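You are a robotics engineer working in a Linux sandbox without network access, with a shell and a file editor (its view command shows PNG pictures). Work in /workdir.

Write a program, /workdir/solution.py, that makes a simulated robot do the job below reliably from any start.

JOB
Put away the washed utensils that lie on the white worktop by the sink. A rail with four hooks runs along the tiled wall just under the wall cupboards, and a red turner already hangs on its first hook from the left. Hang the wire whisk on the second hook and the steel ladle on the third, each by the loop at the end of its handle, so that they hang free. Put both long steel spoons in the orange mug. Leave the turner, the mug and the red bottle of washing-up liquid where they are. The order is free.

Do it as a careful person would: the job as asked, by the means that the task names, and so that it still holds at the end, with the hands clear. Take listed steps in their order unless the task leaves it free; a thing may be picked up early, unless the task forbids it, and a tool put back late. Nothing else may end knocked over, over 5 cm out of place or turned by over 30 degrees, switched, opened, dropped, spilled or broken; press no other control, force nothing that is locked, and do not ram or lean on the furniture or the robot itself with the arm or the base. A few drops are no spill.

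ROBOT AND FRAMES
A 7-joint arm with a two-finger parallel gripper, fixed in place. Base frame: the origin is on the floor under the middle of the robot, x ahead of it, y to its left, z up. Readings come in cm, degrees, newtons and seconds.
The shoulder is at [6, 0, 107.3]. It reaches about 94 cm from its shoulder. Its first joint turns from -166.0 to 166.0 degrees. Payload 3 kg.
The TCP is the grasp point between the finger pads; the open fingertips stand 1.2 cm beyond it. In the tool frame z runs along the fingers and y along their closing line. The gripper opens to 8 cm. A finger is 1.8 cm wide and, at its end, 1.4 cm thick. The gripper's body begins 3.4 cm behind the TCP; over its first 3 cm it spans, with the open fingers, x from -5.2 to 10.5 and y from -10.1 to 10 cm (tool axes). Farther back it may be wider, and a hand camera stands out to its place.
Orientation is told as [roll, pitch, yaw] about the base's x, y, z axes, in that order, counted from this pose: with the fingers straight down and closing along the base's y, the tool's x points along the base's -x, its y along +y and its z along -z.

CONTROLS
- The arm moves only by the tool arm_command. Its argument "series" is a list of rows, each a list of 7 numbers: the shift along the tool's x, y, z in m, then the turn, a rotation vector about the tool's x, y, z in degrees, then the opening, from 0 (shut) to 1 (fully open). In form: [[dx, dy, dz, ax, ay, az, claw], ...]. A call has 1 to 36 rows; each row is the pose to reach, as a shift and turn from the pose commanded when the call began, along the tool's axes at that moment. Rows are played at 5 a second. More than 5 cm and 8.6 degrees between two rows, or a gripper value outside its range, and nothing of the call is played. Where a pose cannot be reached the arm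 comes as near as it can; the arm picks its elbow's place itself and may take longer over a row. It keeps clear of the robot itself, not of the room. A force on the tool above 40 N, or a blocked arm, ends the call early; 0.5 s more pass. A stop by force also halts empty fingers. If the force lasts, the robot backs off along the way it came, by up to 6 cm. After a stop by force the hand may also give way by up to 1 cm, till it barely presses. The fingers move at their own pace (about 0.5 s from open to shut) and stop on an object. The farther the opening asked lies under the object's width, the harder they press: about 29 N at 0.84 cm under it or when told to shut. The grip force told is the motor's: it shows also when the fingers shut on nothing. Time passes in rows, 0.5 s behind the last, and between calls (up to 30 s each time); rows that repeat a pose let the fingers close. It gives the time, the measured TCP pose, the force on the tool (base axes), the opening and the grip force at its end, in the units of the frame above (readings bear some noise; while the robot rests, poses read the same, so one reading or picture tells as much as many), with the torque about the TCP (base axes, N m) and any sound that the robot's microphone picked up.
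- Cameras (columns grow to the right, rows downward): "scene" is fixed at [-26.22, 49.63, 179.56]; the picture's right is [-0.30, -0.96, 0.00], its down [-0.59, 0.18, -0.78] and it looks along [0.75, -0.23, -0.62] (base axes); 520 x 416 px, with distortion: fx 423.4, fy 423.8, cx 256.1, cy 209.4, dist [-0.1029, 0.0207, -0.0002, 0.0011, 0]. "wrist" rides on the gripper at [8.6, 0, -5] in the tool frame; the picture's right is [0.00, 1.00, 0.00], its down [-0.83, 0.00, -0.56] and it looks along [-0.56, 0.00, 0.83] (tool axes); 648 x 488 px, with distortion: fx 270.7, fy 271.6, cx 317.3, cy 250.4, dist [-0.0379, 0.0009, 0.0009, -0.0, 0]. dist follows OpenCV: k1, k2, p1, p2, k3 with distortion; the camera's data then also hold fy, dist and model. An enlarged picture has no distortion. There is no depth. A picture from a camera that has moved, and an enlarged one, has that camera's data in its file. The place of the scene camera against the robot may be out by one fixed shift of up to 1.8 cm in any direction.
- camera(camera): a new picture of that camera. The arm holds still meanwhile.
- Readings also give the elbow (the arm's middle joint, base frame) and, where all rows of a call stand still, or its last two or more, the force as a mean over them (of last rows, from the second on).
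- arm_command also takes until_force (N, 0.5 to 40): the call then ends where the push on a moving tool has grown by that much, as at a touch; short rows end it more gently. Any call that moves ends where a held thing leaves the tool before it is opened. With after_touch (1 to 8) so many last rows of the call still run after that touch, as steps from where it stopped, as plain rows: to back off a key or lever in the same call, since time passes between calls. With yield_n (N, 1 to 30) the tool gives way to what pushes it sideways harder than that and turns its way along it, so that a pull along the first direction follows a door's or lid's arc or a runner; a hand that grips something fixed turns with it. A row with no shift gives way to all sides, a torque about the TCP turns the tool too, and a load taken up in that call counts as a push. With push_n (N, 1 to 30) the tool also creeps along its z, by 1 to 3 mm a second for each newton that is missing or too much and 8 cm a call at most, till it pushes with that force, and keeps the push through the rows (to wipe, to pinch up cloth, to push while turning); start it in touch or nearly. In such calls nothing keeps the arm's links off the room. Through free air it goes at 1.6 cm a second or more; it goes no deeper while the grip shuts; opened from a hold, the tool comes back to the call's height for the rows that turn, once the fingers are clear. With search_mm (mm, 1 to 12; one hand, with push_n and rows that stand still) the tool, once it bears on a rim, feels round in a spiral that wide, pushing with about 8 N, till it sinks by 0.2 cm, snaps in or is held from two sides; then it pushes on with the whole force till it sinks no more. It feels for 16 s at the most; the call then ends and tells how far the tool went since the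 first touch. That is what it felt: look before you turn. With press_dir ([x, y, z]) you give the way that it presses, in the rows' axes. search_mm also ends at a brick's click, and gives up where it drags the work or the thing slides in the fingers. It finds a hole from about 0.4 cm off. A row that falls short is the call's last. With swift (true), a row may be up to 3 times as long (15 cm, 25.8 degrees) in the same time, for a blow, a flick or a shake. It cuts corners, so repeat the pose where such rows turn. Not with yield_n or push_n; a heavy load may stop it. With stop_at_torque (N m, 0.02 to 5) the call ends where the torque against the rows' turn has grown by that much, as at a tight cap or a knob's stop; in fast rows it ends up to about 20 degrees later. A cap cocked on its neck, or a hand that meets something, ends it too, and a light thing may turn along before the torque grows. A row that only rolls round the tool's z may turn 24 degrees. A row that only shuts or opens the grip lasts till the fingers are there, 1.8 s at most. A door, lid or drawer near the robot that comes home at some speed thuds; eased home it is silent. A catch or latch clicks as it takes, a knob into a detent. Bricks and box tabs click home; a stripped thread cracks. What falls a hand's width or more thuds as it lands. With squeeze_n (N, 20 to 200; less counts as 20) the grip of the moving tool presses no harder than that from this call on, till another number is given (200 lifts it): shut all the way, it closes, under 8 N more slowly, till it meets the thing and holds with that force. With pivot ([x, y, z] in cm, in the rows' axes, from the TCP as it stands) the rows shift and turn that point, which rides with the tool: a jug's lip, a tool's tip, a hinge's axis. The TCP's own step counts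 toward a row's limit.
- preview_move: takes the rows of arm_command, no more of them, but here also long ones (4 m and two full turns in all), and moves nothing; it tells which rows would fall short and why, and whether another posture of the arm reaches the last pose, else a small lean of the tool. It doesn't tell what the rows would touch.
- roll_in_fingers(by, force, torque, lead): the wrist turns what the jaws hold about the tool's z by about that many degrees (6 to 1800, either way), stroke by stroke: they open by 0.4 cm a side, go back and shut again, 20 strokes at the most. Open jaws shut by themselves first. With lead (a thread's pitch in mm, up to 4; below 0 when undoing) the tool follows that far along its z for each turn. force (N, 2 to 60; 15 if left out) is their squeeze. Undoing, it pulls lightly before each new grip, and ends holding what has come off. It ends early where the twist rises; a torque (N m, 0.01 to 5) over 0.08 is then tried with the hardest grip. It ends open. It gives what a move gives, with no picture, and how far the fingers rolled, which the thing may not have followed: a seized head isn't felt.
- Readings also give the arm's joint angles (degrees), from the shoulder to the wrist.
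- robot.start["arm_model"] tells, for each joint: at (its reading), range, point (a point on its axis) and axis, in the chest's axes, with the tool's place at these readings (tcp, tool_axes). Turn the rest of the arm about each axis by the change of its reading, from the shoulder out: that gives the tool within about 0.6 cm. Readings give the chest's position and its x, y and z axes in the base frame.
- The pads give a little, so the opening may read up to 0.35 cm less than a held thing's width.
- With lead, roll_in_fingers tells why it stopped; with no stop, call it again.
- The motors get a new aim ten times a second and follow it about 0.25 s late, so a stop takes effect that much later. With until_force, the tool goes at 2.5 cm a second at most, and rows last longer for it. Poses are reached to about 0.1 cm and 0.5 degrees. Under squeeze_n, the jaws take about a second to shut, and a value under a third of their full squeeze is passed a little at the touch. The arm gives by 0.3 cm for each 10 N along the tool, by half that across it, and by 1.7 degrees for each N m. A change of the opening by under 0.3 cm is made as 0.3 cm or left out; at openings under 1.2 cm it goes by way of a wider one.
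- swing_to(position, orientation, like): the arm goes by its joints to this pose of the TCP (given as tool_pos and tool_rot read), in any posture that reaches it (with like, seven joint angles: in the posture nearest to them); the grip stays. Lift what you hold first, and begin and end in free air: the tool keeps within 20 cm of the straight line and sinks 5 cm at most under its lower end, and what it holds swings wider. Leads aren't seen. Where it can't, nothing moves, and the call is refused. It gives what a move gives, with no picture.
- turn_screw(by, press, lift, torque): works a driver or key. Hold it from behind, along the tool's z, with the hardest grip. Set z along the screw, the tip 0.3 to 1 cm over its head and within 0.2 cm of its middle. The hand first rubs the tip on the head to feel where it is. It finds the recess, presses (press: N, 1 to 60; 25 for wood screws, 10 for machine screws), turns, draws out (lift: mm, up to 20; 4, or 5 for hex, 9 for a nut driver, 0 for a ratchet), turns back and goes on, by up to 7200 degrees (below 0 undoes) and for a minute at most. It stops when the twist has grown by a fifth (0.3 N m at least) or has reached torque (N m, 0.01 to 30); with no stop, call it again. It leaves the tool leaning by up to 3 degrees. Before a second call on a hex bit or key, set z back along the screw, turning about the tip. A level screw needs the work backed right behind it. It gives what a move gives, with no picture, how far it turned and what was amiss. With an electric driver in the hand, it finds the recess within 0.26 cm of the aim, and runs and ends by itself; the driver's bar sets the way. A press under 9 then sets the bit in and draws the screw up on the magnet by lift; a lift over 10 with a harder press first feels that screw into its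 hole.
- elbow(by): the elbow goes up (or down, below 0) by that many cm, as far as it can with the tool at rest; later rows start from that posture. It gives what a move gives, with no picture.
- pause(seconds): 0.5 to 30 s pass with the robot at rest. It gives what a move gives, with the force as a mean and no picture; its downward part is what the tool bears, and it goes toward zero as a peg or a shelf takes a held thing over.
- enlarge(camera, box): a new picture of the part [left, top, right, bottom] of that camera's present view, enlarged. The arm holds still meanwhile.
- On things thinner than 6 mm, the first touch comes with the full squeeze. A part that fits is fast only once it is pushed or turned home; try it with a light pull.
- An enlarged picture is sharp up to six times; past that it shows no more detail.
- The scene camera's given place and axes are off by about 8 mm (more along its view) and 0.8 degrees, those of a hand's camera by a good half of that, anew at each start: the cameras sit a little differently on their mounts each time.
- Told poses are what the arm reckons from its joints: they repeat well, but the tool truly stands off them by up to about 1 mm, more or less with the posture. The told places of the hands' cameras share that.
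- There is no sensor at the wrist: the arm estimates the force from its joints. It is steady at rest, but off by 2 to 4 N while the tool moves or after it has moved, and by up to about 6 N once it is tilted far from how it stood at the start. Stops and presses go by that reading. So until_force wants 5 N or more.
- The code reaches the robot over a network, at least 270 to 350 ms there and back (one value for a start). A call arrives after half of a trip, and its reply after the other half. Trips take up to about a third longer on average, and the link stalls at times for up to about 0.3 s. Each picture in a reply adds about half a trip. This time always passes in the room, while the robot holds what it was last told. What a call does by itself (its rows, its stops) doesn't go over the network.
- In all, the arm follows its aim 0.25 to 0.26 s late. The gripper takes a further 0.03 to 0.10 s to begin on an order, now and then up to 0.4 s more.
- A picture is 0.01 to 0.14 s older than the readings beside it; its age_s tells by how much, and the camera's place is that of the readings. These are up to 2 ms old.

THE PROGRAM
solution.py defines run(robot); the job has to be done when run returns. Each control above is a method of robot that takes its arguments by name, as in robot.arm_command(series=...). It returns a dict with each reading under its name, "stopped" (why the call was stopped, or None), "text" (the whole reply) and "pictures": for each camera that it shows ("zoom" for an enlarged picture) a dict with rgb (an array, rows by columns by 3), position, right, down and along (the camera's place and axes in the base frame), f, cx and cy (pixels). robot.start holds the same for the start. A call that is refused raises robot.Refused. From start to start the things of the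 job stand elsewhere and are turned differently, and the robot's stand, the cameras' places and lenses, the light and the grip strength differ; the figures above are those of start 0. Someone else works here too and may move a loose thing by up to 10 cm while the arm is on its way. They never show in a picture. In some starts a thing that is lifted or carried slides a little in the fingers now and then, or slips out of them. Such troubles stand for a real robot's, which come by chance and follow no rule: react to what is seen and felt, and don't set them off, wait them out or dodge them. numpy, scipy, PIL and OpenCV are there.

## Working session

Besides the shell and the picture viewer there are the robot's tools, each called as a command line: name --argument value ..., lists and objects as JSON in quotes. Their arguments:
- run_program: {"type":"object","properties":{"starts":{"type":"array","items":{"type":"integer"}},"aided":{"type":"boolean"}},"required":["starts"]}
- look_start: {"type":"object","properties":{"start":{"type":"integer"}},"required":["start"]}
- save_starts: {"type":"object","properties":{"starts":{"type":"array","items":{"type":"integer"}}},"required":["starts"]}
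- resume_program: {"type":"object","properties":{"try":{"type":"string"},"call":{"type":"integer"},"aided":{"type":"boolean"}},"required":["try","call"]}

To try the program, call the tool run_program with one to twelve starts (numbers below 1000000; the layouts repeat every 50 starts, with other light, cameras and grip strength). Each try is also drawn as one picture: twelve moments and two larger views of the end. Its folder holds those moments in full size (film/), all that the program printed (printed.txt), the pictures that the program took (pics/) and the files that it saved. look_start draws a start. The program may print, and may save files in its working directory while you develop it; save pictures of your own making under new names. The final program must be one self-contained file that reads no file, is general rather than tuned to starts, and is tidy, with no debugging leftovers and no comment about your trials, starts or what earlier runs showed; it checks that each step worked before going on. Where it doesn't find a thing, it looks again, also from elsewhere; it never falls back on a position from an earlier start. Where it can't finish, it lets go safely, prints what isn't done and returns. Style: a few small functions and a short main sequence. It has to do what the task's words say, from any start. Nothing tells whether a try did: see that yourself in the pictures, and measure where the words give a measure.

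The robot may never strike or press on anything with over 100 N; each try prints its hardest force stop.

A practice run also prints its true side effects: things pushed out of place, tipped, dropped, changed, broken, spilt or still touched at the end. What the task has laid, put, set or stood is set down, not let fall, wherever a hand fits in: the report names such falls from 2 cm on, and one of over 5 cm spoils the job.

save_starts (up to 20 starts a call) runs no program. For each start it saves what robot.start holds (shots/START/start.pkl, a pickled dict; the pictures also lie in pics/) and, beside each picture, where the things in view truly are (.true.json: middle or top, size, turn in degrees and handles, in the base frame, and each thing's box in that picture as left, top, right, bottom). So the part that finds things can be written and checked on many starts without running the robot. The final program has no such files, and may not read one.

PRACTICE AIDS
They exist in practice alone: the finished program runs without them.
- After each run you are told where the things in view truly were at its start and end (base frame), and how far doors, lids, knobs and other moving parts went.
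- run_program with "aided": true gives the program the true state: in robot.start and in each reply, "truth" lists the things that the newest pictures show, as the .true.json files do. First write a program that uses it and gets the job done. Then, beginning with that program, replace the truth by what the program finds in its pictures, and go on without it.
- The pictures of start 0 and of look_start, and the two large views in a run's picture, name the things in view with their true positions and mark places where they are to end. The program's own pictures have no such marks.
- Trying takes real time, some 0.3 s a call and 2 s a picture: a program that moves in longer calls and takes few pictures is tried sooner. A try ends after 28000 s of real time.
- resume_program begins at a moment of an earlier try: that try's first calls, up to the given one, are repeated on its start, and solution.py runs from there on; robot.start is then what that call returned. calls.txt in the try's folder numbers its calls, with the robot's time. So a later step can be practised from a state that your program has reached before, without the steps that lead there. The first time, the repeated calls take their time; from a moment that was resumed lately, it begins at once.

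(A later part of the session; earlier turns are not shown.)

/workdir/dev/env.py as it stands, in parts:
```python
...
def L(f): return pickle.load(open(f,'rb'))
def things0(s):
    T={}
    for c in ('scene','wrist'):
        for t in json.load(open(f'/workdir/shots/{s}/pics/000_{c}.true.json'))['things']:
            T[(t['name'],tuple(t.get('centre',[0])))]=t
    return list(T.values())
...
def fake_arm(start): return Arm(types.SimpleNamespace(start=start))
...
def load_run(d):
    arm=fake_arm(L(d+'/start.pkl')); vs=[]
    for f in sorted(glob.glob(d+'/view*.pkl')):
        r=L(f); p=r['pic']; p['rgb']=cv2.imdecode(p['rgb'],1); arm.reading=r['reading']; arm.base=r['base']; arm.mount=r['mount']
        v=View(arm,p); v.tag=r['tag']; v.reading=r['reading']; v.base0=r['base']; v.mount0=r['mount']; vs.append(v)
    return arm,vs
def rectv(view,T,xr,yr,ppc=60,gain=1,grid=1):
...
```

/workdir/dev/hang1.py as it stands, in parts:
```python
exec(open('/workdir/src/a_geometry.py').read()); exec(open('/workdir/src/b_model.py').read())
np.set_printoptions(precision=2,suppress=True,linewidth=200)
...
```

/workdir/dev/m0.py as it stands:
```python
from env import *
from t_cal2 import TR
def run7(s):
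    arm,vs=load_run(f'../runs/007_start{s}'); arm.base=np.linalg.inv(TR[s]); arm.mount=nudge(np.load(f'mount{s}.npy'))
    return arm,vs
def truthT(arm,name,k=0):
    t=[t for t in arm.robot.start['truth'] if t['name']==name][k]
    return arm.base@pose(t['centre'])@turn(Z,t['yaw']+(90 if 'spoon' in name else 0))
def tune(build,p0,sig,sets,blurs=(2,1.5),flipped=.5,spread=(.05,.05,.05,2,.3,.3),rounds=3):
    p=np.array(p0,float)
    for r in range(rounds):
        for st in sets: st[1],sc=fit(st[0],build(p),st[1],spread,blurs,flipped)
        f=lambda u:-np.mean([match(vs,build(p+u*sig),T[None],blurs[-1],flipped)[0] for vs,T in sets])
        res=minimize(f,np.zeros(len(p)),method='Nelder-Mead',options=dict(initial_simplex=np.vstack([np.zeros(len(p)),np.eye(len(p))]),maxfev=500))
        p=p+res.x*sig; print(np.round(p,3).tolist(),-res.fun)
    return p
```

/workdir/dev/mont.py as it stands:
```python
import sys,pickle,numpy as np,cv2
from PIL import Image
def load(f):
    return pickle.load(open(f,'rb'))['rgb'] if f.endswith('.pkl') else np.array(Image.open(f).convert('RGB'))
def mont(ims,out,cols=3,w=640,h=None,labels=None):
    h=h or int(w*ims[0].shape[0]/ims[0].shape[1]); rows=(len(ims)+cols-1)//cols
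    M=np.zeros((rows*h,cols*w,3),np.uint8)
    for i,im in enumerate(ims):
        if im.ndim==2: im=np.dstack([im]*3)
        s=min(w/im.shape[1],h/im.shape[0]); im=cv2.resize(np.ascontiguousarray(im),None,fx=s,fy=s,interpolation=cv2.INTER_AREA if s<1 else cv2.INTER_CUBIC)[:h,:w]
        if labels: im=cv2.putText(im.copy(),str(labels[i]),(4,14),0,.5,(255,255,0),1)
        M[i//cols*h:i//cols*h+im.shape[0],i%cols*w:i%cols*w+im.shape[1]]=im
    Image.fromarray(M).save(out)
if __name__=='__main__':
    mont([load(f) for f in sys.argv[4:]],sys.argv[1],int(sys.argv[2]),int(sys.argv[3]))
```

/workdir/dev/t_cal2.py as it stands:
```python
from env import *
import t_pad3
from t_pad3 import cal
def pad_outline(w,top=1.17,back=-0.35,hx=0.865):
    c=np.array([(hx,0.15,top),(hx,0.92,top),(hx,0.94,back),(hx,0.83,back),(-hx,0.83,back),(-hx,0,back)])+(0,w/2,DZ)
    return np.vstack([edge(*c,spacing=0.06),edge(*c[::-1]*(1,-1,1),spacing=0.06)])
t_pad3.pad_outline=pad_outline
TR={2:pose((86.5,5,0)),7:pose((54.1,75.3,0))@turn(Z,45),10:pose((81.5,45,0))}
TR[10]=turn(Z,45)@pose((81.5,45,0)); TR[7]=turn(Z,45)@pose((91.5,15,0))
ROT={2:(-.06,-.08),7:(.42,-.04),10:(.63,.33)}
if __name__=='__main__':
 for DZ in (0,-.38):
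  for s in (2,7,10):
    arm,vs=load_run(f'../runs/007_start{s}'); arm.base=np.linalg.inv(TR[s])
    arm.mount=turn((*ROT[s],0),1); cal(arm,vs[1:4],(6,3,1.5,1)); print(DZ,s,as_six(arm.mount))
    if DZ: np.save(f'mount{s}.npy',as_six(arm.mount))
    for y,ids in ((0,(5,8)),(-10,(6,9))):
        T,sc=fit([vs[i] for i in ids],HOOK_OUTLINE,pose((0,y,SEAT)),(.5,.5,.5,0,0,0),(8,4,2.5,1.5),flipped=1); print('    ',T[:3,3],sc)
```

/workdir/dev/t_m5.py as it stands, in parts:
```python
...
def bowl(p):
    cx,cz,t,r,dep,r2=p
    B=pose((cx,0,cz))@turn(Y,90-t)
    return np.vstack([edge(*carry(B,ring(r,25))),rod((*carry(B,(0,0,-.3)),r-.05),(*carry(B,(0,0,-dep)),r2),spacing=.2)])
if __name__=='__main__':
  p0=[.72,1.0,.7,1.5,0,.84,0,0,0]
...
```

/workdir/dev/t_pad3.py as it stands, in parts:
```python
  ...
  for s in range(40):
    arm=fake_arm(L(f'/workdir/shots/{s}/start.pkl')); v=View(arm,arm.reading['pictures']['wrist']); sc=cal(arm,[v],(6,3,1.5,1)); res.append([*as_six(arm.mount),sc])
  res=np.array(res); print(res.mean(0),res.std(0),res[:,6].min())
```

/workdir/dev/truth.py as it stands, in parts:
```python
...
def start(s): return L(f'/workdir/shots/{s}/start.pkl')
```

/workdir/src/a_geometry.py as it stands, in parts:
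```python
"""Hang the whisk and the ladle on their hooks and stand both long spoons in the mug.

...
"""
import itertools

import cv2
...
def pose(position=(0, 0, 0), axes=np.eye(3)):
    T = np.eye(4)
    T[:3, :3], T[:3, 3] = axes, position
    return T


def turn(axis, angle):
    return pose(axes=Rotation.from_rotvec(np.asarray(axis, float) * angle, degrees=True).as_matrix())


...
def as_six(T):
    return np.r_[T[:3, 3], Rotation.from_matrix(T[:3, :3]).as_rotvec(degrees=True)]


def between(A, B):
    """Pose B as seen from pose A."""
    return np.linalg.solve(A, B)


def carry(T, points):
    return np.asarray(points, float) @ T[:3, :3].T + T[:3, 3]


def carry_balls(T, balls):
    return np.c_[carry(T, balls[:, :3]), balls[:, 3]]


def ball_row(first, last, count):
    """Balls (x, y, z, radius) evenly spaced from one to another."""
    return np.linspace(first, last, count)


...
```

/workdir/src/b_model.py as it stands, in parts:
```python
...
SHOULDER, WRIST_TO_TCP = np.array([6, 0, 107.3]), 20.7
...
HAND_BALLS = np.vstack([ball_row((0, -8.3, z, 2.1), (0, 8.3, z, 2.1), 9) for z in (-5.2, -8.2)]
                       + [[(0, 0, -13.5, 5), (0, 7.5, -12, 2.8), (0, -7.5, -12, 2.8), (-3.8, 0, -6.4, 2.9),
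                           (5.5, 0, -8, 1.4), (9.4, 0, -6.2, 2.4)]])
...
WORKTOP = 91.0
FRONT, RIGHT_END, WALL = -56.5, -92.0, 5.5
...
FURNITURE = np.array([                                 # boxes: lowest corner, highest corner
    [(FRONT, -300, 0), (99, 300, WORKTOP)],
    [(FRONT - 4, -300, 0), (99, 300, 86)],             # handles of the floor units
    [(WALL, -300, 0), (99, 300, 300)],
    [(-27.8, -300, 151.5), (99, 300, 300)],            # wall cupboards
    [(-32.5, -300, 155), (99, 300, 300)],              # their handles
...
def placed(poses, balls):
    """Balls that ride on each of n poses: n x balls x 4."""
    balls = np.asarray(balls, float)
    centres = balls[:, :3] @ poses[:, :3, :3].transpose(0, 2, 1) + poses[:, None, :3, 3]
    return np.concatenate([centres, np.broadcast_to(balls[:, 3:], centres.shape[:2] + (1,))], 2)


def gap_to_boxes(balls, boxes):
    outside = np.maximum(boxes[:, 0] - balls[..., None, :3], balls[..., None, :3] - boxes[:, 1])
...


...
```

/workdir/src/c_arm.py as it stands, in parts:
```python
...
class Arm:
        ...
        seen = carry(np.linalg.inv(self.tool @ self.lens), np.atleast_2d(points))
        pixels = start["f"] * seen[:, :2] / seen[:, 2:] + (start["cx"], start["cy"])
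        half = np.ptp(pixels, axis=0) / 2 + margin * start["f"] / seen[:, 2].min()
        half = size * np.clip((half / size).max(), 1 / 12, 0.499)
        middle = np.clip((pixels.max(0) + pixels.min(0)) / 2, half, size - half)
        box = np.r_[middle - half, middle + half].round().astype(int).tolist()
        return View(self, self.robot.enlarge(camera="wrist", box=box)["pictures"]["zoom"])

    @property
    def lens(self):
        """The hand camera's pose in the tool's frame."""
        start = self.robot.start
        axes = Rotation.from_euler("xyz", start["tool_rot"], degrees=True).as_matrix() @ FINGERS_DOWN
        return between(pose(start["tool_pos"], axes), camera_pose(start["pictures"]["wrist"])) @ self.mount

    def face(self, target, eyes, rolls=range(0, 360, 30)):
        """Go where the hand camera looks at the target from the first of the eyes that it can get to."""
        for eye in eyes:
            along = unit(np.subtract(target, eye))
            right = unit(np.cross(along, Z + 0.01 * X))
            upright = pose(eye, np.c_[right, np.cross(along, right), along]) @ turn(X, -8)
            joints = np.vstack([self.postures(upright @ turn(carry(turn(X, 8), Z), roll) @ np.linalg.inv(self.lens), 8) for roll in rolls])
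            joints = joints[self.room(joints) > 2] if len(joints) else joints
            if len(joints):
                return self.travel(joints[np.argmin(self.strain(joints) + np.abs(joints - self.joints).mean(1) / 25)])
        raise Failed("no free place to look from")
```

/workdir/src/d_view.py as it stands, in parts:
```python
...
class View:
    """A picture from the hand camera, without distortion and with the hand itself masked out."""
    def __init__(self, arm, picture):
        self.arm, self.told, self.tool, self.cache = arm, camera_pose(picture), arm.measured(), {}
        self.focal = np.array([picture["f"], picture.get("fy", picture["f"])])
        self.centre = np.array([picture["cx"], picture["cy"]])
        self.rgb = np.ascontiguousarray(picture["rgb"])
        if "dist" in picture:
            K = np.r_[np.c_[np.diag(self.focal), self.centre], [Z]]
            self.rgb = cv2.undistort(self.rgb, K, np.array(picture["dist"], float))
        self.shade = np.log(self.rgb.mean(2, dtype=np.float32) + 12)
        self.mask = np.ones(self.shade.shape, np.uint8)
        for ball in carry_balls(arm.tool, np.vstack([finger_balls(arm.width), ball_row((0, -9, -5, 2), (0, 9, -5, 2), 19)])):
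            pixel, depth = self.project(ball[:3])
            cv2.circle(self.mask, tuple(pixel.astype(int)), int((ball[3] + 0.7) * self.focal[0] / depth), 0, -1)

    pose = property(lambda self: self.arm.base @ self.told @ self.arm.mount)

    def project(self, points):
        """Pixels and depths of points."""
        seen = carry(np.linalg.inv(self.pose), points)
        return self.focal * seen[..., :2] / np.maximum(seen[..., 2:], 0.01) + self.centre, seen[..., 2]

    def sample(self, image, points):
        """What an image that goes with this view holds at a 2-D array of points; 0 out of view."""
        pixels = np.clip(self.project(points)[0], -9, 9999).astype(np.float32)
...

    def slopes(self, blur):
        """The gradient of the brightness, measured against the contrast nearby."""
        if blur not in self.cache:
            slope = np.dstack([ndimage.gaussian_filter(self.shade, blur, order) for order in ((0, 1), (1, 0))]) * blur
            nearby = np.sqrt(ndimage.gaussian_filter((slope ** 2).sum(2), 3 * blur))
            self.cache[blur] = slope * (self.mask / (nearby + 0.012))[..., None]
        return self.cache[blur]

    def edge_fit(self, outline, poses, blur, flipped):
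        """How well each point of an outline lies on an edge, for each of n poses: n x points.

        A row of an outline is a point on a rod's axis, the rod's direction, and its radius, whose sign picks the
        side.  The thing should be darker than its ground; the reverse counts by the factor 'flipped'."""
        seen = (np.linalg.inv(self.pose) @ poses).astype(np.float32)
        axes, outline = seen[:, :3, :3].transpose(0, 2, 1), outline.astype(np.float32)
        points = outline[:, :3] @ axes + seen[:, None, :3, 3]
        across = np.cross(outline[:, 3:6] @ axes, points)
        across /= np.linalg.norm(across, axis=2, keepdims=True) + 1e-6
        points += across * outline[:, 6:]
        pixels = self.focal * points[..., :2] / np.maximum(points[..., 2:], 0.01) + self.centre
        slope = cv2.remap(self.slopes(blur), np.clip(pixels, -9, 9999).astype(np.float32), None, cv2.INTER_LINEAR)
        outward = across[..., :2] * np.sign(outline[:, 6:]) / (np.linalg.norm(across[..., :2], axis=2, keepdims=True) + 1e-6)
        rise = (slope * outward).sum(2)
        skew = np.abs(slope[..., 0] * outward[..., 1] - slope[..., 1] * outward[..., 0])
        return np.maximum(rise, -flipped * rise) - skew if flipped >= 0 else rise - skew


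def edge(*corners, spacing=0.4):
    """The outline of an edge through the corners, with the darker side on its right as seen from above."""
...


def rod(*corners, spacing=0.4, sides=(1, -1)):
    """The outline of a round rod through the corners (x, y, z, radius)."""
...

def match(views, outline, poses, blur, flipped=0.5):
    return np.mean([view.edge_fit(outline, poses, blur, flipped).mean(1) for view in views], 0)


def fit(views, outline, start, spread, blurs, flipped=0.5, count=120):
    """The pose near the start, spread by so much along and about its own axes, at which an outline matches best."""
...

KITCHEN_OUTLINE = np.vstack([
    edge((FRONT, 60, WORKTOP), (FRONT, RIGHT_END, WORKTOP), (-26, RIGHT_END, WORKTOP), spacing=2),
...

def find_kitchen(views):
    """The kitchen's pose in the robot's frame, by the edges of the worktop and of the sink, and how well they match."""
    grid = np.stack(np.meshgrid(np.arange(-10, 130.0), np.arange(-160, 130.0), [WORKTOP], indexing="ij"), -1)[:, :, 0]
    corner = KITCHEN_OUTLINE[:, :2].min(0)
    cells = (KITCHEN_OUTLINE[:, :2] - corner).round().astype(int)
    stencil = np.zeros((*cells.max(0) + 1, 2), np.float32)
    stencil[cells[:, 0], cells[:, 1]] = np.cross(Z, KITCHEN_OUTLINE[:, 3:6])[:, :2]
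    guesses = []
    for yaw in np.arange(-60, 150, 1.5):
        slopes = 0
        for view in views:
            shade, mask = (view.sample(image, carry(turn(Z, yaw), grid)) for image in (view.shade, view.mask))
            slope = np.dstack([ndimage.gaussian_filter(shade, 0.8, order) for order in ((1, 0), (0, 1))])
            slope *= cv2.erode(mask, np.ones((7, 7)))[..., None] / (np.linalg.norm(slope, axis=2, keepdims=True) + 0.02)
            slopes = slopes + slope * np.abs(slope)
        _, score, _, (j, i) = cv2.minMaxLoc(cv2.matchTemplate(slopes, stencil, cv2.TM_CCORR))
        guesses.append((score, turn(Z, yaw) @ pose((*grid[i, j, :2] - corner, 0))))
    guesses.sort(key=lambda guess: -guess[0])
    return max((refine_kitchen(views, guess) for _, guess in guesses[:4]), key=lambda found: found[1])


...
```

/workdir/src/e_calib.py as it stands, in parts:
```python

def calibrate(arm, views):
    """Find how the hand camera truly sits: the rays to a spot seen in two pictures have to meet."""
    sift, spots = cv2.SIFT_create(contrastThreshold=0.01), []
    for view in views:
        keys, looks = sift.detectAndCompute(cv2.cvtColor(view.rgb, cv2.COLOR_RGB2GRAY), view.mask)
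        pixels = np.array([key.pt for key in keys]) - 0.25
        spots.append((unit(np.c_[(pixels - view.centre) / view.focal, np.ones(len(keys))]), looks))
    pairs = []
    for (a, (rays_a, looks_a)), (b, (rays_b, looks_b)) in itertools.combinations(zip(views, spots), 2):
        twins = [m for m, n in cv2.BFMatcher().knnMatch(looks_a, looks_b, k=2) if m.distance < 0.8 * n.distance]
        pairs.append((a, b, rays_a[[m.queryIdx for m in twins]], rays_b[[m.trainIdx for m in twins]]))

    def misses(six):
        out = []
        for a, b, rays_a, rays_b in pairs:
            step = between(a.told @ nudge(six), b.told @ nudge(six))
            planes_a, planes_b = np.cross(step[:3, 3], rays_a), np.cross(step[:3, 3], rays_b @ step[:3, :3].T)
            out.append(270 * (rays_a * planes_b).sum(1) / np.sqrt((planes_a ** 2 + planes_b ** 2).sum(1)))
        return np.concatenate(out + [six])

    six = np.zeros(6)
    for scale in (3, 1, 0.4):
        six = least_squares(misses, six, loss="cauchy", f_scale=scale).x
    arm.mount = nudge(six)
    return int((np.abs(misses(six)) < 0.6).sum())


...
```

View /workdir/v/a.png

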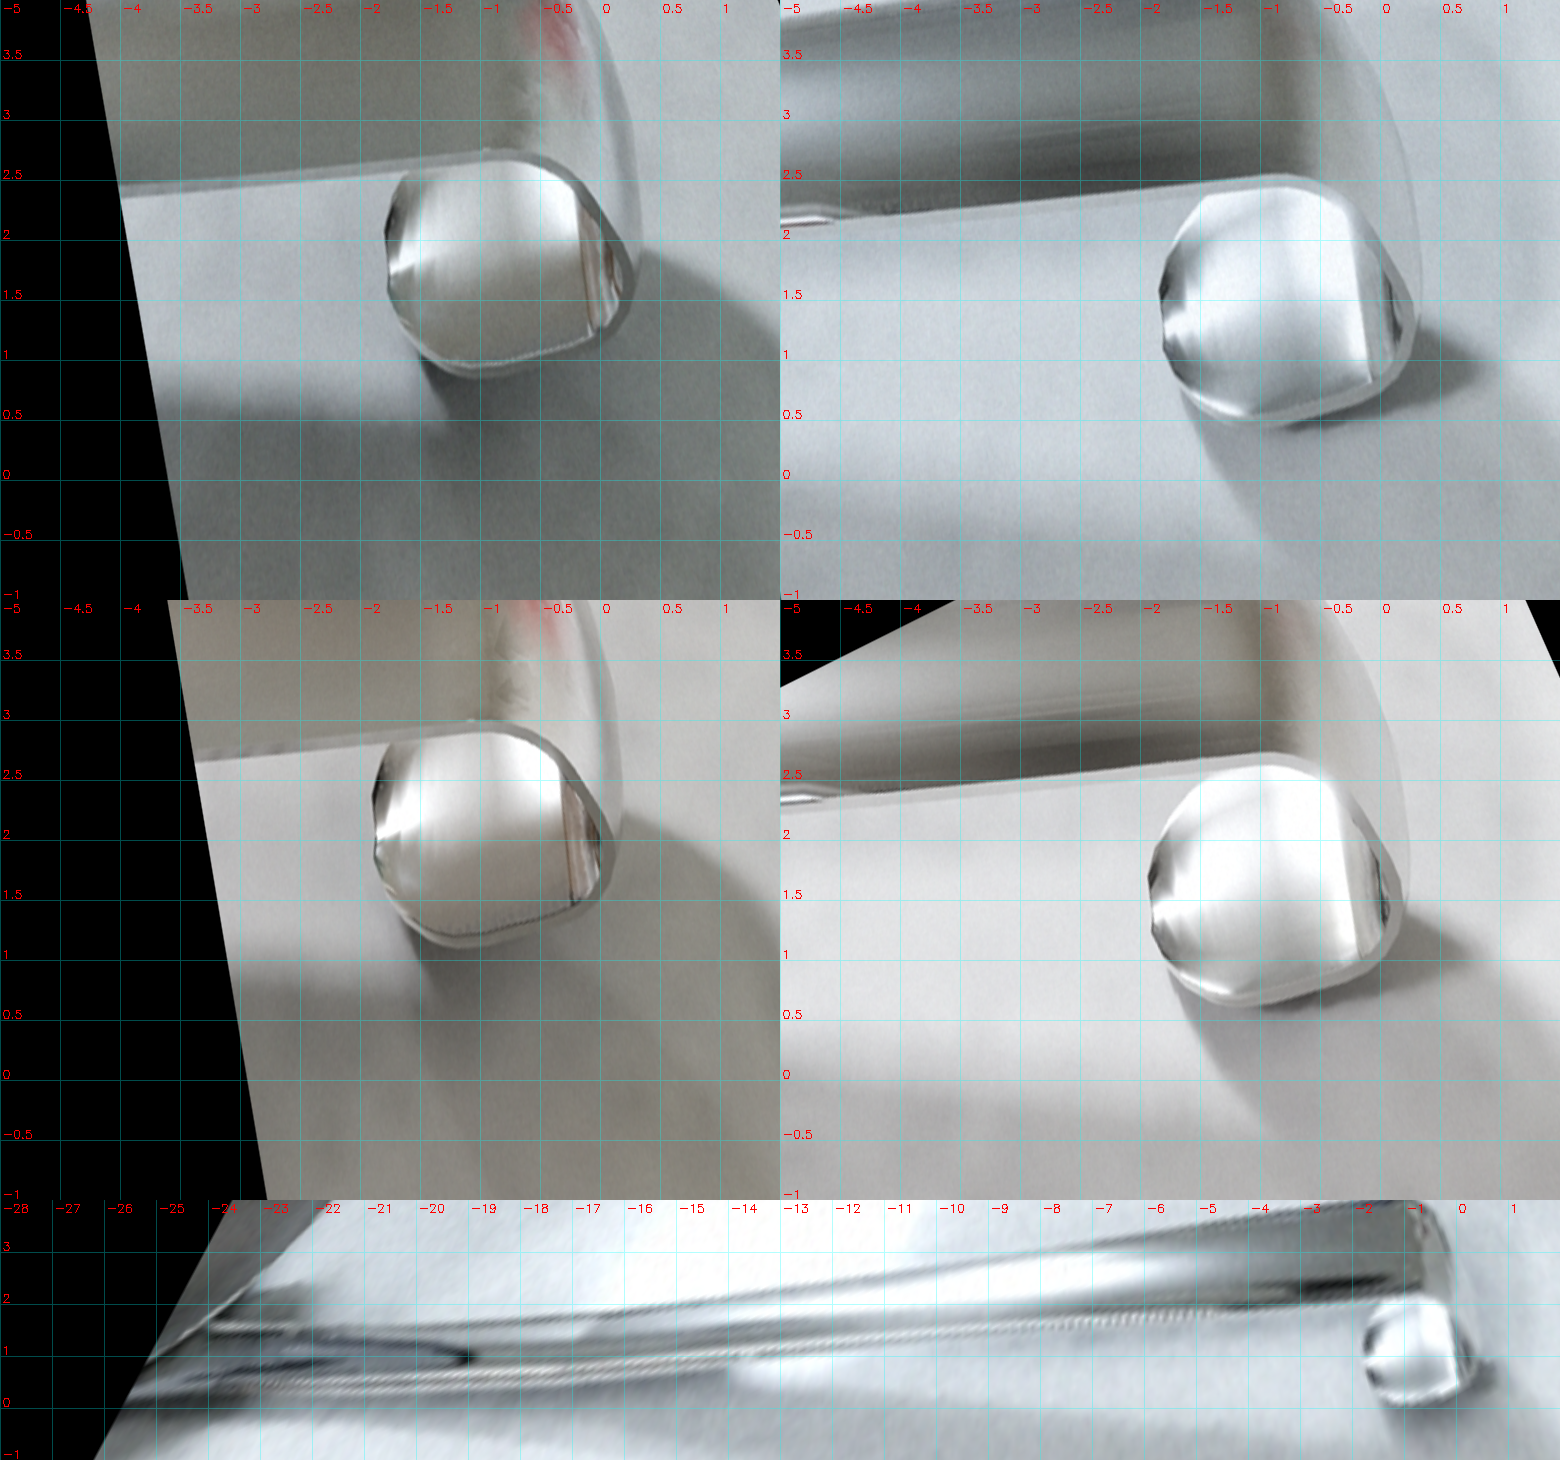

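```bash
cd /workdir/dev && cat > hang2.py <<'E'
from env import *
def kitchens():
    out={}
    for s in range(40):
        arm=fake_arm(L(f'/workdir/shots/{s}/start.pkl')); K,_=find_kitchen([View(arm,arm.reading['pictures']['wrist'])]); out[s]=np.linalg.inv(K)
    return out
import os
if not os.path.exists('bases.pkl'): pickle.dump(kitchens(),open('bases.pkl','wb'))
BASES=L('bases.pkl')
def reach(S,T):
    W=T[...,:3,3]-20.7*T[...,:3,2]-S; h=(W*T[...,:3,2]).sum(-1); r=np.sqrt((W*W).sum(-1)-h*h)
    return np.hypot(h,abs(r-8.8))
if __name__=='__main__':
  SH={}
  for s,b in BASES.items(): SH.setdefault(tuple((carry(b,SHOULDER)[:2]/2.5).round()*2.5),[]).append(s)
  for k in sorted(SH): print(np.array(k),SH[k],end='; ')
  print()
  G=lambda d,beta,de,h:pose((-d,0,h))@turn(X,-de)@turn(X,180)@turn(Y,90-beta)@pose((0,0,-.6))
  grid=[(phi,lean,tw) for phi in range(30,91,5) for lean in (0,10,20,30) for tw in (0,-6,-12,-18)]
  P=np.array([pose((-.3,-10,141.8))@turn(Z,tw)@turn(Y,-phi)@turn(X,90)@turn(Y,-lean) for phi,lean,tw in grid]); grid=np.array(grid)
  print('a',P[-5][:3,0])
  for d,beta,de in ((9,68,0),(9,68,12),(9,68,20),(9,55,20),(15,68,20)):
    T=P@G(d,beta,de,.87); gap=gap_to_boxes(placed(T,HAND_BALLS),FURNITURE); print(d,beta,de)
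    for S in ((-91.5,-1),(-87.3,-19),(-85,-5),(-80.5,-5),(-77.3,-49),(-82,-34)):
        r=reach(np.r_[S,107.3],T); ok=(r<70.5)&(gap>.7)
        print('   ',S,[ [grid[m,0].max() if m.any() else 0 for m in [ok&(grid[:,2]>=-t)&(grid[:,1]<=l) for l in (10,30)]] for t in (0,12,18)].__repr__().replace('np.int64',''))
E
python hang2.py
```

```text
[-92.5  -2.5] [24]; [-92.5  -0. ] [18]; [-90.   0.] [28]; [-87.5 -20. ] [4, 12]; [-87.5 -17.5] [7, 15]; [-87.5 -15. ] [11]; [-87.5  -7.5] [26]; [-85. -15.] [3]; [-82.5 -35. ] [1]; [-82.5 -25. ] [16]; [-82.5 -17.5] [34]; [-82.5 -15. ] [0, 13, 21]; [-82.5 -12.5] [17, 33]; [-82.5  -5. ] [27]; [-80. -15.] [8, 25]; [-80. -10.] [20]; [-80.  -5.] [2]; [-77.5 -47.5] [10]; [-77.5 -40. ] [14, 36]; [-77.5 -30. ] [5, 9, 22, 31, 38]; [-77.5 -20. ] [6, 23, 32, 39]; [-77.5 -15. ] [35]; [-77.5 -10. ] [19, 29, 30, 37]; 
a [-0.11 -0.33  0.94]
9 68 0
    (-91.5, -1) [[0, (45)], [(35), (50)], [(45), (50)]]
    (-87.3, -19) [[(55), (65)], [(70), (70)], [(70), (70)]]
    (-85, -5) [[(55), (65)], [(70), (70)], [(70), (70)]]
    (-80.5, -5) [[(65), (65)], [(70), (70)], [(75), (75)]]
    (-77.3, -49) [[(65), (65)], [(70), (70)], [(75), (75)]]
    (-82, -34) [[(65), (65)], [(70), (70)], [(75), (75)]]
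9 68 12
    (-91.5, -1) [[0, (55)], [(45), (60)], [(55), (60)]]
    (-87.3, -19) [[(70), (70)], [(75), (75)], [(80), (80)]]
    (-85, -5) [[(70), (70)], [(75), (75)], [(80), (80)]]
    (-80.5, -5) [[(70), (70)], [(75), (75)], [(80), (80)]]
    (-77.3, -49) [[(70), (70)], [(75), (75)], [(80), (80)]]
    (-82, -34) [[(70), (70)], [(75), (75)], [(80), (80)]]
9 68 20
    (-91.5, -1) [[0, (60)], [(55), (65)], [(60), (65)]]
    (-87.3, -19) [[(75), (75)], [(80), (80)], [(90), (90)]]
    (-85, -5) [[(75), (75)], [(80), (80)], [(90), (90)]]
    (-80.5, -5) [[(75), (75)], [(80), (80)], [(90), (90)]]
    (-77.3, -49) [[(75), (75)], [(80), (80)], [(90), (90)]]
    (-82, -34) [[(75), (75)], [(80), (80)], [(90), (90)]]
9 55 20
    (-91.5, -1) [[(50), (65)], [(65), (65)], [(65), (65)]]
    (-87.3, -19) [[(75), (75)], [(80), (80)], [(85), (85)]]
    (-85, -5) [[(75), (75)], [(80), (80)], [(85), (85)]]
    (-80.5, -5) [[(75), (75)], [(80), (80)], [(85), (85)]]
    (-77.3, -49) [[(75), (75)], [(80), (80)], [(85), (85)]]
    (-82, -34) [[(75), (75)], [(80), (80)], [(85), (85)]]
15 68 20
    (-91.5, -1) [[(60), (70)], [(70), (75)], [(75), (75)]]
    (-87.3, -19) [[(80), (80)], [(85), (85)], [(90), (90)]]
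    (-85, -5) [[(80), (80)], [(85), (85)], [(90), (90)]]
    (-80.5, -5) [[(80), (80)], [(85), (85)], [(90), (90)]]
    (-77.3, -49) [[(80), (80)], [(85), (85)], [(90), (90)]]
    (-82, -34) [[(80), (80)], [(85), (85)], [(90), (90)]]
```

```bash
cd /workdir && rm src/e_calib.py && python - <<'E'
import re
s=open('src/d_view.py').read()
i=s.index('KITCHEN_OUTLINE = ')
head=s[:i]
head=head.replace('''        return np.maximum(rise, -flipped * rise) - skew if flipped >= 0 else rise - skew''','''        return np.maximum(rise, -flipped * rise) - skew''')
head=head.replace('''    pose = property(lambda self: self.arm.base @ self.told @ self.arm.mount)
''','''    @property
    def pose(self):
        return (np.linalg.inv(self.tool) if self.riding else self.arm.base) @ self.told @ self.arm.mount

    def in_hand(self):
        """The same view in the tool's frame, for what the hand holds."""
        twin = copy.copy(self)
        twin.riding = True
        return twin
''').replace('''        self.focal = np.array([picture["f"]''','''        self.riding = False
        self.focal = np.array([picture["f"]''')
head+='''def search(views, outline, corners, height, cell, yaws, count):
    """The likeliest poses of a flat outline that lies at this height, with its origin between the corners."""
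    reach = int(np.abs(outline[:, :2]).max() * 1.1 / cell) + 2
    xs, ys = (np.arange(low, high, cell) for low, high in zip(*corners))
    grid = np.stack(np.meshgrid(xs, ys, [height], indexing="ij"), -1)[:, :, 0]
    slopes = 0
    for view in views:
        shade, mask = view.sample(view.shade, grid), view.sample(view.mask, grid)
        slope = np.dstack([ndimage.gaussian_filter(shade, 0.8, order) for order in ((1, 0), (0, 1))])
        slopes += slope * cv2.erode(mask, np.ones((7, 7)))[..., None] / (np.linalg.norm(slope, axis=2, keepdims=True) + 0.03)
    guesses = []
    for yaw in yaws:
        outward = carry(turn(Z, yaw), np.cross(Z, outline[:, 3:6]))
        cells = ((carry(turn(Z, yaw), outline[:, :3]) + outward * outline[:, 6:]) / cell).round().astype(int) + reach
        stencil = np.zeros((2 * reach + 1, 2 * reach + 1, 2), np.float32)
        stencil[cells[:, 0], cells[:, 1]] = (outward * np.sign(outline[:, 6:]))[:, :2]
        scores = sum(cv2.filter2D(slopes[..., k], -1, stencil[..., k], borderType=cv2.BORDER_CONSTANT) for k in (0, 1))
        for _ in range(count):
            _, score, _, (j, i) = cv2.minMaxLoc(scores)
            guesses.append((score / np.count_nonzero(stencil.any(2)), pose(grid[i, j]) @ turn(Z, yaw)))
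            cv2.circle(scores, (j, i), 8, 0, -1)
    found = []
    for _, guess in sorted(guesses, key=lambda guess: -guess[0]):
        if len(found) < count and all(np.abs(between(other, guess) - np.eye(4)).dot([10, 0, 0, 1 / cell / 4]).max() > 1.5 for other in found):
            found.append(guess)
    return found
'''
open('src/d_view.py','w').write(head)
old=s[i:]
open('src/e_kitchen.py','w').write('''

# ---------------------------------------------------------------- the camera's seat and the kitchen's place

PAD = np.array([(0.865, 4.15, 0.92), (0.865, 4.92, 0.92), (0.865, 4.94, -0.6), (0.865, 4.83, -0.6), (-0.865, 4.83, -0.6), (-0.865, 4, -0.6)])
PADS_OUTLINE = np.vstack([edge(*PAD, spacing=0.06), edge(*PAD[::-1] * (1, -1, 1), spacing=0.06)])
'''+old.replace('''def find_kitchen''','''def calibrate(arm, views):
    """Find how the hand camera truly sits, from where it sees the pads of the open fingers."""
    views = [view.in_hand() for view in views]
    for view in views:
        view.mask, view.cache = np.ones_like(view.mask), {}
    along = pose(axes=arm.lens[:3, :3])
    pads, _ = fit(views, moved(np.linalg.inv(along), PADS_OUTLINE), along, (0.35, 0.35, 0.5, 0, 0, 0.6), (6, 3, 1.5, 1), flipped=0)
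    arm.mount = arm.mount @ between(arm.lens, along @ between(pads, arm.lens))


def find_kitchen''',1))
s=open('src/d_view.py').read()
s=s.replace('''def match(views''','''def moved(T, outline):
    return np.c_[carry(T, outline[:, :3]), outline[:, 3:6] @ T[:3, :3].T, outline[:, 6]]


def arc(radius_x, radius_y, first=360, last=0, count=17):
    angles = np.radians(np.linspace(first, last, count))
    return np.c_[radius_x * np.cos(angles), radius_y * np.sin(angles), np.zeros(count)]


def match(views''')
open('src/d_view.py','w').write(s)
s=open('src/a_geometry.py').read().replace('import itertools\n','import copy\nimport itertools\n'); open('src/a_geometry.py','w').write(s)
E
cat > src/f_things.py <<'E'


# ---------------------------------------------------------------- the things

class Kind:
    """A kind of thing.  Its x axis runs along it to the end that leads: the loop, or a spoon's bowl."""

    def __init__(self, outline, balls, height, pitch):
        self.outline, self.balls = np.vstack(outline), np.vstack(balls)
        self.height, self.lying = WORKTOP + height, turn(Y, pitch)


def strip(*corners, spacing=0.4):
    """The outline of a flat strip, given the corners of its left edge with x growing."""
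    return np.vstack([edge(*corners, spacing=spacing), edge(*np.array(corners[::-1]) * (1, -1, 1), spacing=spacing)])


WHISK = Kind([rod((-11.3, 0, 0, 1.03), (-1, 0, 0, 1.03)), edge((-0.8, 0.9, 0), (-0.8, -0.9, 0), spacing=0.15),
              rod((-26.3, 0, 0, 2.35), (-24, 0, 0, 2.75), (-22, 0, 0, 2.55), (-20, 0, 0, 2.1), (-16, 0, 0, 1.15), (-12, 0, 0, 0.6), spacing=0.6)],
             [ball_row((-3, 0, 0, 1.1), (-16, 0, 0, 1.1), 8), ball_row((-19, 0, 0, 2), (-25, 0, 0, 3.2), 4)], 0.98, 4.1)
LADLE = Kind([strip((-22, 0.5, 1.1), (-17.4, 0.53, 0.9), (-13.4, 0.62, 0.87), (-9.4, 0.7, 0.87), (-5.4, 0.84, 0.87), (-2.4, 0.97, 0.87), (0.3, 1.02, 0.87)),
              edge((0.9, 0.9, 0.4), (0.9, -0.9, 0.4), spacing=0.15), rod((-27.8, 0, 5.1, 3.7), (-25.5, 0, 5.45, 4.1), spacing=0.2)],
             [ball_row((-3, 0, 0.9, 1), (-24, 0, 1.2, 1), 12), carry_balls(pose((-27, 0, 5.3)) @ turn(Y, 82), np.c_[arc(2.3, 2.3, count=7), np.full(7, 2.3)])], 1.6, -5.3)
SPOON = Kind([strip((-18.35, 0.46, 0), (-2.6, 0.29, 0), spacing=0.5), edge(*arc(2.58, 1.98, 165, -165), spacing=0.3),
              edge((-18.35, -0.46, 0), (-18.35, 0.46, 0), spacing=0.15)],
             [ball_row((-18, 0, 0, 0.5), (-3, 0, 0, 0.5), 16), np.c_[arc(1.8, 1.2, count=9), np.full(9, 0.8)]], 0.7, -1.2)
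MUG = Kind([edge(*arc(4, 4, count=25)), rod((0, 0, -8, 3.9), (0, 0, -0.5, 4))],
           [np.c_[arc(3.3, 3.3, count=13) - (0, 0, z), np.full(13, 1)] for z in (0.8, 2.8, 4.8, 6.8)], 9.2, 0)
WORK_AREA = ((FRONT - 12, RIGHT_END - 6), (WALL, 6))


def settle(views, kind, guess, spread=1.0):
    """The pose near the guess in which a thing lies on the worktop, and how well it matches there."""
    middle = pose(kind.outline[:, :3].mean(0) * (1, 1, 0))
    level = pose((*guess[:2, 3], kind.height)) @ turn(Z, heading(guess[:3, 0]))
    blurs = [blur for blur in (8, 4, 2) if blur < spread * 0.6 * views[0].focal[0] / views[0].project(guess[:3, 3])[1]] + [1.1]
    found, score = fit(views, moved(between(middle, kind.lying), kind.outline), level @ middle, np.array([0.8, 0.4, 0, 0, 0, 2.5]) * spread, blurs)
    return found @ between(middle, kind.lying), score


def candidates(views, kind, count):
    """Poses in which things of a kind may lie on the worktop, with how well each matches, the best first."""
    guesses = search(views, kind.outline, WORK_AREA, kind.height + kind.outline[:, 2].min(), 0.35, range(0, 360, 3), count)
    return sorted((settle(views, kind, guess) for guess in guesses), key=lambda found: -found[1])


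def heading(v):
    return np.degrees(np.arctan2(v[1], v[0]))
E
cat > dev/t_find.py <<'E'
from env import *
from m0 import TR
KINDS={'whisk':(WHISK,-13.85,180),'ladle':(LADLE,-14.35,180),'long spoon':(SPOON,-7.9,90)}
def truth_pose(base,t):
    k,off,yaw=KINDS[t['name']]; T=base@pose(t['centre'])@turn(Z,t['yaw']+yaw)@pose((-off,0,0)); return T
def report(views,base,ts):
    out=''
    for n,(k,_,_) in KINDS.items():
        tr=[truth_pose(base,t) for t in ts if t['name']==n]; c=candidates(views,k,6); out+=f' | {n[-5:]}({len(tr)})'
        for T,sc in c[:4]:
            ok=any(np.linalg.norm(T[:2,3]-R[:2,3])<2.5 and T[:3,0]@R[:3,0]>.98 for R in tr); out+=' %.2f%s'%(sc,'*' if ok else ' ')
    return out
if __name__=='__main__':
  for s in (2,7,10):
    arm,vs=load_run(f'../runs/007_start{s}'); arm.base=np.linalg.inv(TR[s]); arm.mount=np.eye(4); calibrate(arm,vs[:4]); t0=time.time()
    print(s,as_six(arm.mount),report(vs[1:4],arm.base,things0(s)),'%.1f'%(time.time()-t0))
  B=L('bases.pkl')
  for s in range(0,40,3):
    arm=fake_arm(L(f'/workdir/shots/{s}/start.pkl')); v=View(arm,arm.reading['pictures']['wrist']); calibrate(arm,[v]); arm.base=B[s]
    print(s,report([v],arm.base,things0(s)))
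E
cd dev && python t_find.py
```

```text
2 [ 0.33 -0.03 -0.85  0.    0.    0.28]  | whisk(1) 0.39  0.37  0.36  0.36  | ladle(1) 0.91* 0.59  0.59  0.59  | spoon(2) 1.05* 1.05* 0.87* 0.56  6.9
7 [ 0.58 -0.55  0.44  0.    0.    0.06]  | whisk(1) 0.58  0.51  0.39  0.36  | ladle(1) 0.86* 0.52  0.51  0.51  | spoon(2) 1.05* 1.05* 0.96* 0.56  6.6
10 [ 0.3  -0.1  -0.3  -0.   -0.    0.44]  | whisk(1) 0.52  0.52  0.51  0.36  | ladle(1) 0.76* 0.44  0.44  0.43  | spoon(2) 1.01* 1.01* 0.98* 0.59  6.4
0  | whisk(1) 0.76  0.75  0.74  0.66  | ladle(1) 1.05* 0.91  0.82  0.80  | spoon(2) 1.00* 0.94* 0.67  0.61 
3  | whisk(1) 0.88  0.88  0.72  0.69  | ladle(1) 1.09* 1.09* 0.87  0.77  | spoon(2) 1.06* 0.90* 0.61  0.55 
6  | whisk(1) 0.77  0.71* 0.67  0.67  | ladle(1) 1.02* 1.02* 1.02* 0.69  | spoon(2) 0.97* 0.72* 0.60  0.60 
9  | whisk(1) 0.69  0.68  0.68  0.55  | ladle(1) 0.99* 0.91  0.91  0.80  | spoon(2) 0.90* 0.54  0.46  0.46 
12  | whisk(1) 0.88* 0.80  0.69  0.62  | ladle(1) 1.02* 0.96  0.96  0.96  | spoon(2) 0.86* 0.57  0.54  0.52 
15  | whisk(1) 0.72  0.72  0.69  0.68  | ladle(1) 1.01* 0.89  0.89  0.78  | spoon(2) 0.85* 0.73* 0.72  0.65 
18  | whisk(1) 0.88* 0.79  0.69  0.69  | ladle(1) 1.03* 0.84  0.84  0.84  | spoon(2) 0.99* 0.98* 0.62  0.62 
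21  | whisk(1) 0.84  0.75* 0.69  0.69  | ladle(1) 0.93* 0.93* 0.78  0.71  | spoon(2) 1.02* 1.01* 0.58  0.56 
24  | whisk(1) 0.51  0.49  0.49  0.49  | ladle(1) 0.79  0.79  0.76  0.76  | spoon(2) 0.95* 0.70  0.60  0.60 
27  | whisk(1) 0.85* 0.77  0.76  0.63  | ladle(1) 1.03* 1.02* 0.75  0.72  | spoon(2) 1.19* 1.08* 0.66  0.57 
30  | whisk(1) 0.85  0.72* 0.71  0.62  | ladle(1) 0.95* 0.95* 0.72  0.71  | spoon(2) 1.18* 1.03* 0.54  0.50 
33  | whisk(1) 0.87* 0.72  0.63  0.62  | ladle(1) 1.06* 1.06* 0.81  0.73  | spoon(2) 1.20* 1.03* 0.63  0.56 
36  | whisk(1) 0.82  0.81  0.81  0.63  | ladle(1) 1.01* 1.01* 1.00* 0.72  | spoon(2) 1.03* 1.02* 0.58  0.46 
39  | whisk(1) 0.73  0.66  0.61  0.59  | ladle(1) 0.95* 0.84  0.72  0.70  | spoon(2) 1.00* 0.99* 0.58  0.58 
```

```bash
cd /workdir/dev && cat > t_find2.py <<'E'
from t_find import *
ims=[]
for s in (2,7,10):
    arm,vs=load_run(f'../runs/007_start{s}'); arm.base=np.linalg.inv(TR[s]); arm.mount=np.eye(4); calibrate(arm,vs[:4])
    R=[truth_pose(arm.base,t) for t in things0(s) if t['name']=='whisk'][0]
    T,sc=settle(vs[1:4],WHISK,R); print(sc,T[:3,3]-R[:3,3])
    for v in vs[1:4]:
        f=v.edge_fit(WHISK.outline,T[None],1.1,.5)[0]; print('  ',f[:52].mean(),f[52:65].mean(),f[65:].mean())
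        ims.append(rectv(v,T,(-32,4),(-7,7),16,grid=0))
mont(ims,'/workdir/v/a.png',3,576)
E
python t_find2.py
```

```text
0.4864126 [ 0.34  0.31 -1.72]
   0.70465475 0.48194313 1.0248733
   0.010252127 0.0 0.8626199
   0.101820655 -0.061253086 0.5490708
0.6732957 [ 0.68 -0.26 -1.72]
   0.8657372 0.5953337 0.53768176
   1.047774 0.1809759 0.768557
   0.640408 0.11640406 0.4405836
0.63111204 [ 0.92  0.16 -1.72]
   0.7646083 0.44545823 0.89424354
   0.76502764 0.12617224 0.7323453
   0.5376219 0.95287365 0.17822368
```

View /workdir/v/a.png

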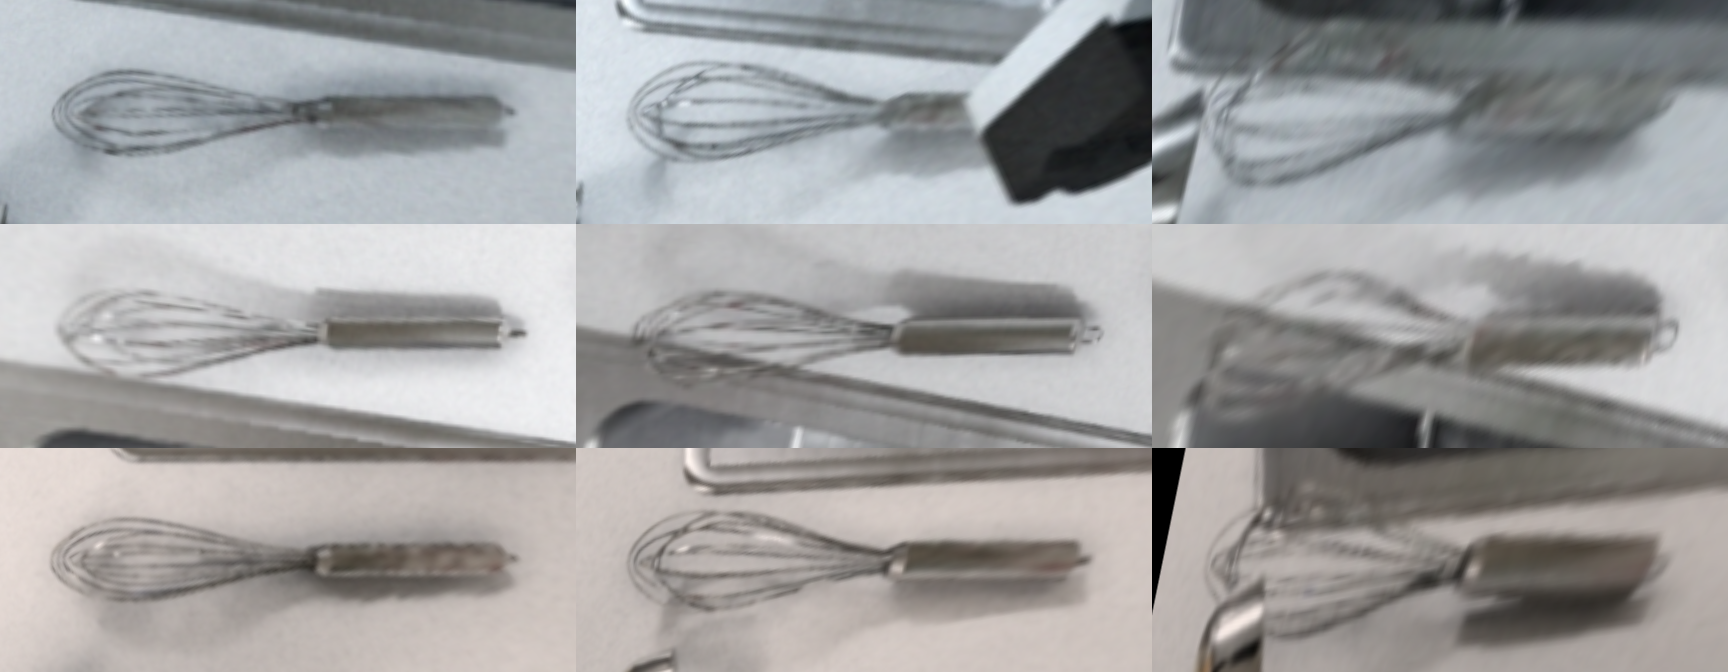

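```bash
cd /workdir && python - <<'E'
s=open('src/f_things.py').read()
i=s.index('def candidates'); j=s.index('def heading')
s=s[:i]+'''def candidates(views, kind):
    """Poses in which things of a kind may lie on the worktop, with how well each matches, the best first."""
    height = kind.height + np.median(carry(kind.lying, kind.outline[:, :3])[:, 2])
    found = []
    for view in views:
        for guess in search([view], kind.outline, WORK_AREA, height, 0.35, range(0, 360, 3), 4):
            place, _ = settle([view], kind, guess)
            scores = sorted(match([other], kind.outline, place[None], 1.1)[0] / max(other.shows(carry(place, kind.outline[:, :3])), 0.6) for other in views)
            found.append((place, np.mean(scores[-2:])))
    return sorted(found, key=lambda one: -one[1])


'''+s[j:]
s=s.replace('WORK_AREA = ((FRONT - 12, RIGHT_END - 6), (WALL, 6))','WORK_AREA = ((FRONT - 12, RIGHT_END - 6), (WALL - 1, 0))')
open('src/f_things.py','w').write(s)
s=open('src/d_view.py').read()
s=s.replace('''    def slopes(self''','''    def shows(self, points):
        """The share of the points that are in view."""
        return self.sample(self.mask, np.reshape(points, (1, -1, 3))).mean()

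    def slopes(self''')
open('src/d_view.py','w').write(s)
E
cd dev && sed -i 's/candidates(views,k,6)/candidates(views,k)/; s/c\[:4\]/c[:7]/' t_find.py && python t_find.py
```

```text
2 [ 0.33 -0.03 -0.85  0.    0.    0.28]  | whisk(1) 0.72* 0.49  0.46  0.42  0.38  0.38  0.35  | ladle(1) 0.99* 0.92* 0.90* 0.81* 0.81* 0.55  0.55  | spoon(2) 1.08* 1.08* 1.05* 0.95* 0.76* 0.53  0.49  14.4
7 [ 0.58 -0.55  0.44 -0.   -0.    0.05]  | whisk(1) 0.76* 0.54  0.48  0.47  0.44  0.44  0.38  | ladle(1) 0.91* 0.91* 0.81* 0.81* 0.54  0.53  0.52  | spoon(2) 1.09* 1.08* 1.04* 1.02* 1.02* 0.89* 0.50  14.0
10 [ 0.3  -0.09 -0.3  -0.    0.    0.44]  | whisk(1) 0.58  0.57  0.50  0.43  0.42  0.42  0.35  | ladle(1) 0.83* 0.83* 0.80* 0.72* 0.52  0.51  0.51  | spoon(2) 1.02* 1.02* 1.02* 1.02* 1.00* 0.98* 0.45  14.2
0  | whisk(1) 0.76  0.65  0.64  0.61  | ladle(1) 1.05* 0.91  0.82  0.75  | spoon(2) 0.94* 0.67  0.61  0.54 
3  | whisk(1) 0.88  0.72  0.70  0.69  | ladle(1) 1.09* 1.09* 0.87  0.77  | spoon(2) 1.06* 0.90* 0.62  0.61 
6  | whisk(1) 0.71* 0.67  0.67  0.62  | ladle(1) 1.02* 1.02* 0.69  0.67  | spoon(2) 0.97* 0.60  0.60  0.57 
9  | whisk(1) 0.68  0.68  0.67  0.55  | ladle(1) 0.99* 0.91  0.91  0.80  | spoon(2) 0.90* 0.54  0.46  0.44 
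12  | whisk(1) 0.88* 0.80  0.61  0.54  | ladle(1) 1.02* 0.96  0.80  0.71  | spoon(2) 0.86* 0.58  0.55  0.54 
15  | whisk(1) 0.72  0.68  0.68  0.68  | ladle(1) 1.01* 0.89  0.78  0.73  | spoon(2) 0.85* 0.73* 0.72  0.65 
18  | whisk(1) 0.88* 0.79  0.68  0.68  | ladle(1) 1.03* 0.84  0.84  0.69  | spoon(2) 0.99* 0.98* 0.62  0.57 
21  | whisk(1) 0.84  0.69  0.64  0.58  | ladle(1) 0.93* 0.93* 0.71  0.67  | spoon(2) 1.02* 1.01* 0.56  0.52 
24  | whisk(1) 0.50  0.49  0.49  0.47  | ladle(1) 0.87  0.82  0.82  0.76  | spoon(2) 0.70  0.60  0.60  0.54 
27  | whisk(1) 0.85* 0.77  0.63  0.56  | ladle(1) 1.03* 1.02* 0.75  0.73  | spoon(2) 1.19* 1.08* 0.58  0.54 
30  | whisk(1) 0.85  0.72* 0.71  0.62  | ladle(1) 0.95* 0.95* 0.72  0.68  | spoon(2) 1.18* 1.03* 1.03* 0.50 
33  | whisk(1) 0.87* 0.62  0.58  0.56  | ladle(1) 1.06* 1.06* 0.81  0.68  | spoon(2) 1.20* 1.03* 0.56  0.40 
36  | whisk(1) 0.82  0.81  0.63  0.59  | ladle(1) 1.01* 1.01* 0.64  0.64  | spoon(2) 1.03* 1.02* 0.58  0.37 
39  | whisk(1) 0.73  0.65* 0.61  0.51  | ladle(1) 0.95* 0.84  0.84  0.70  | spoon(2) 1.00* 0.99* 0.58  0.54 
```

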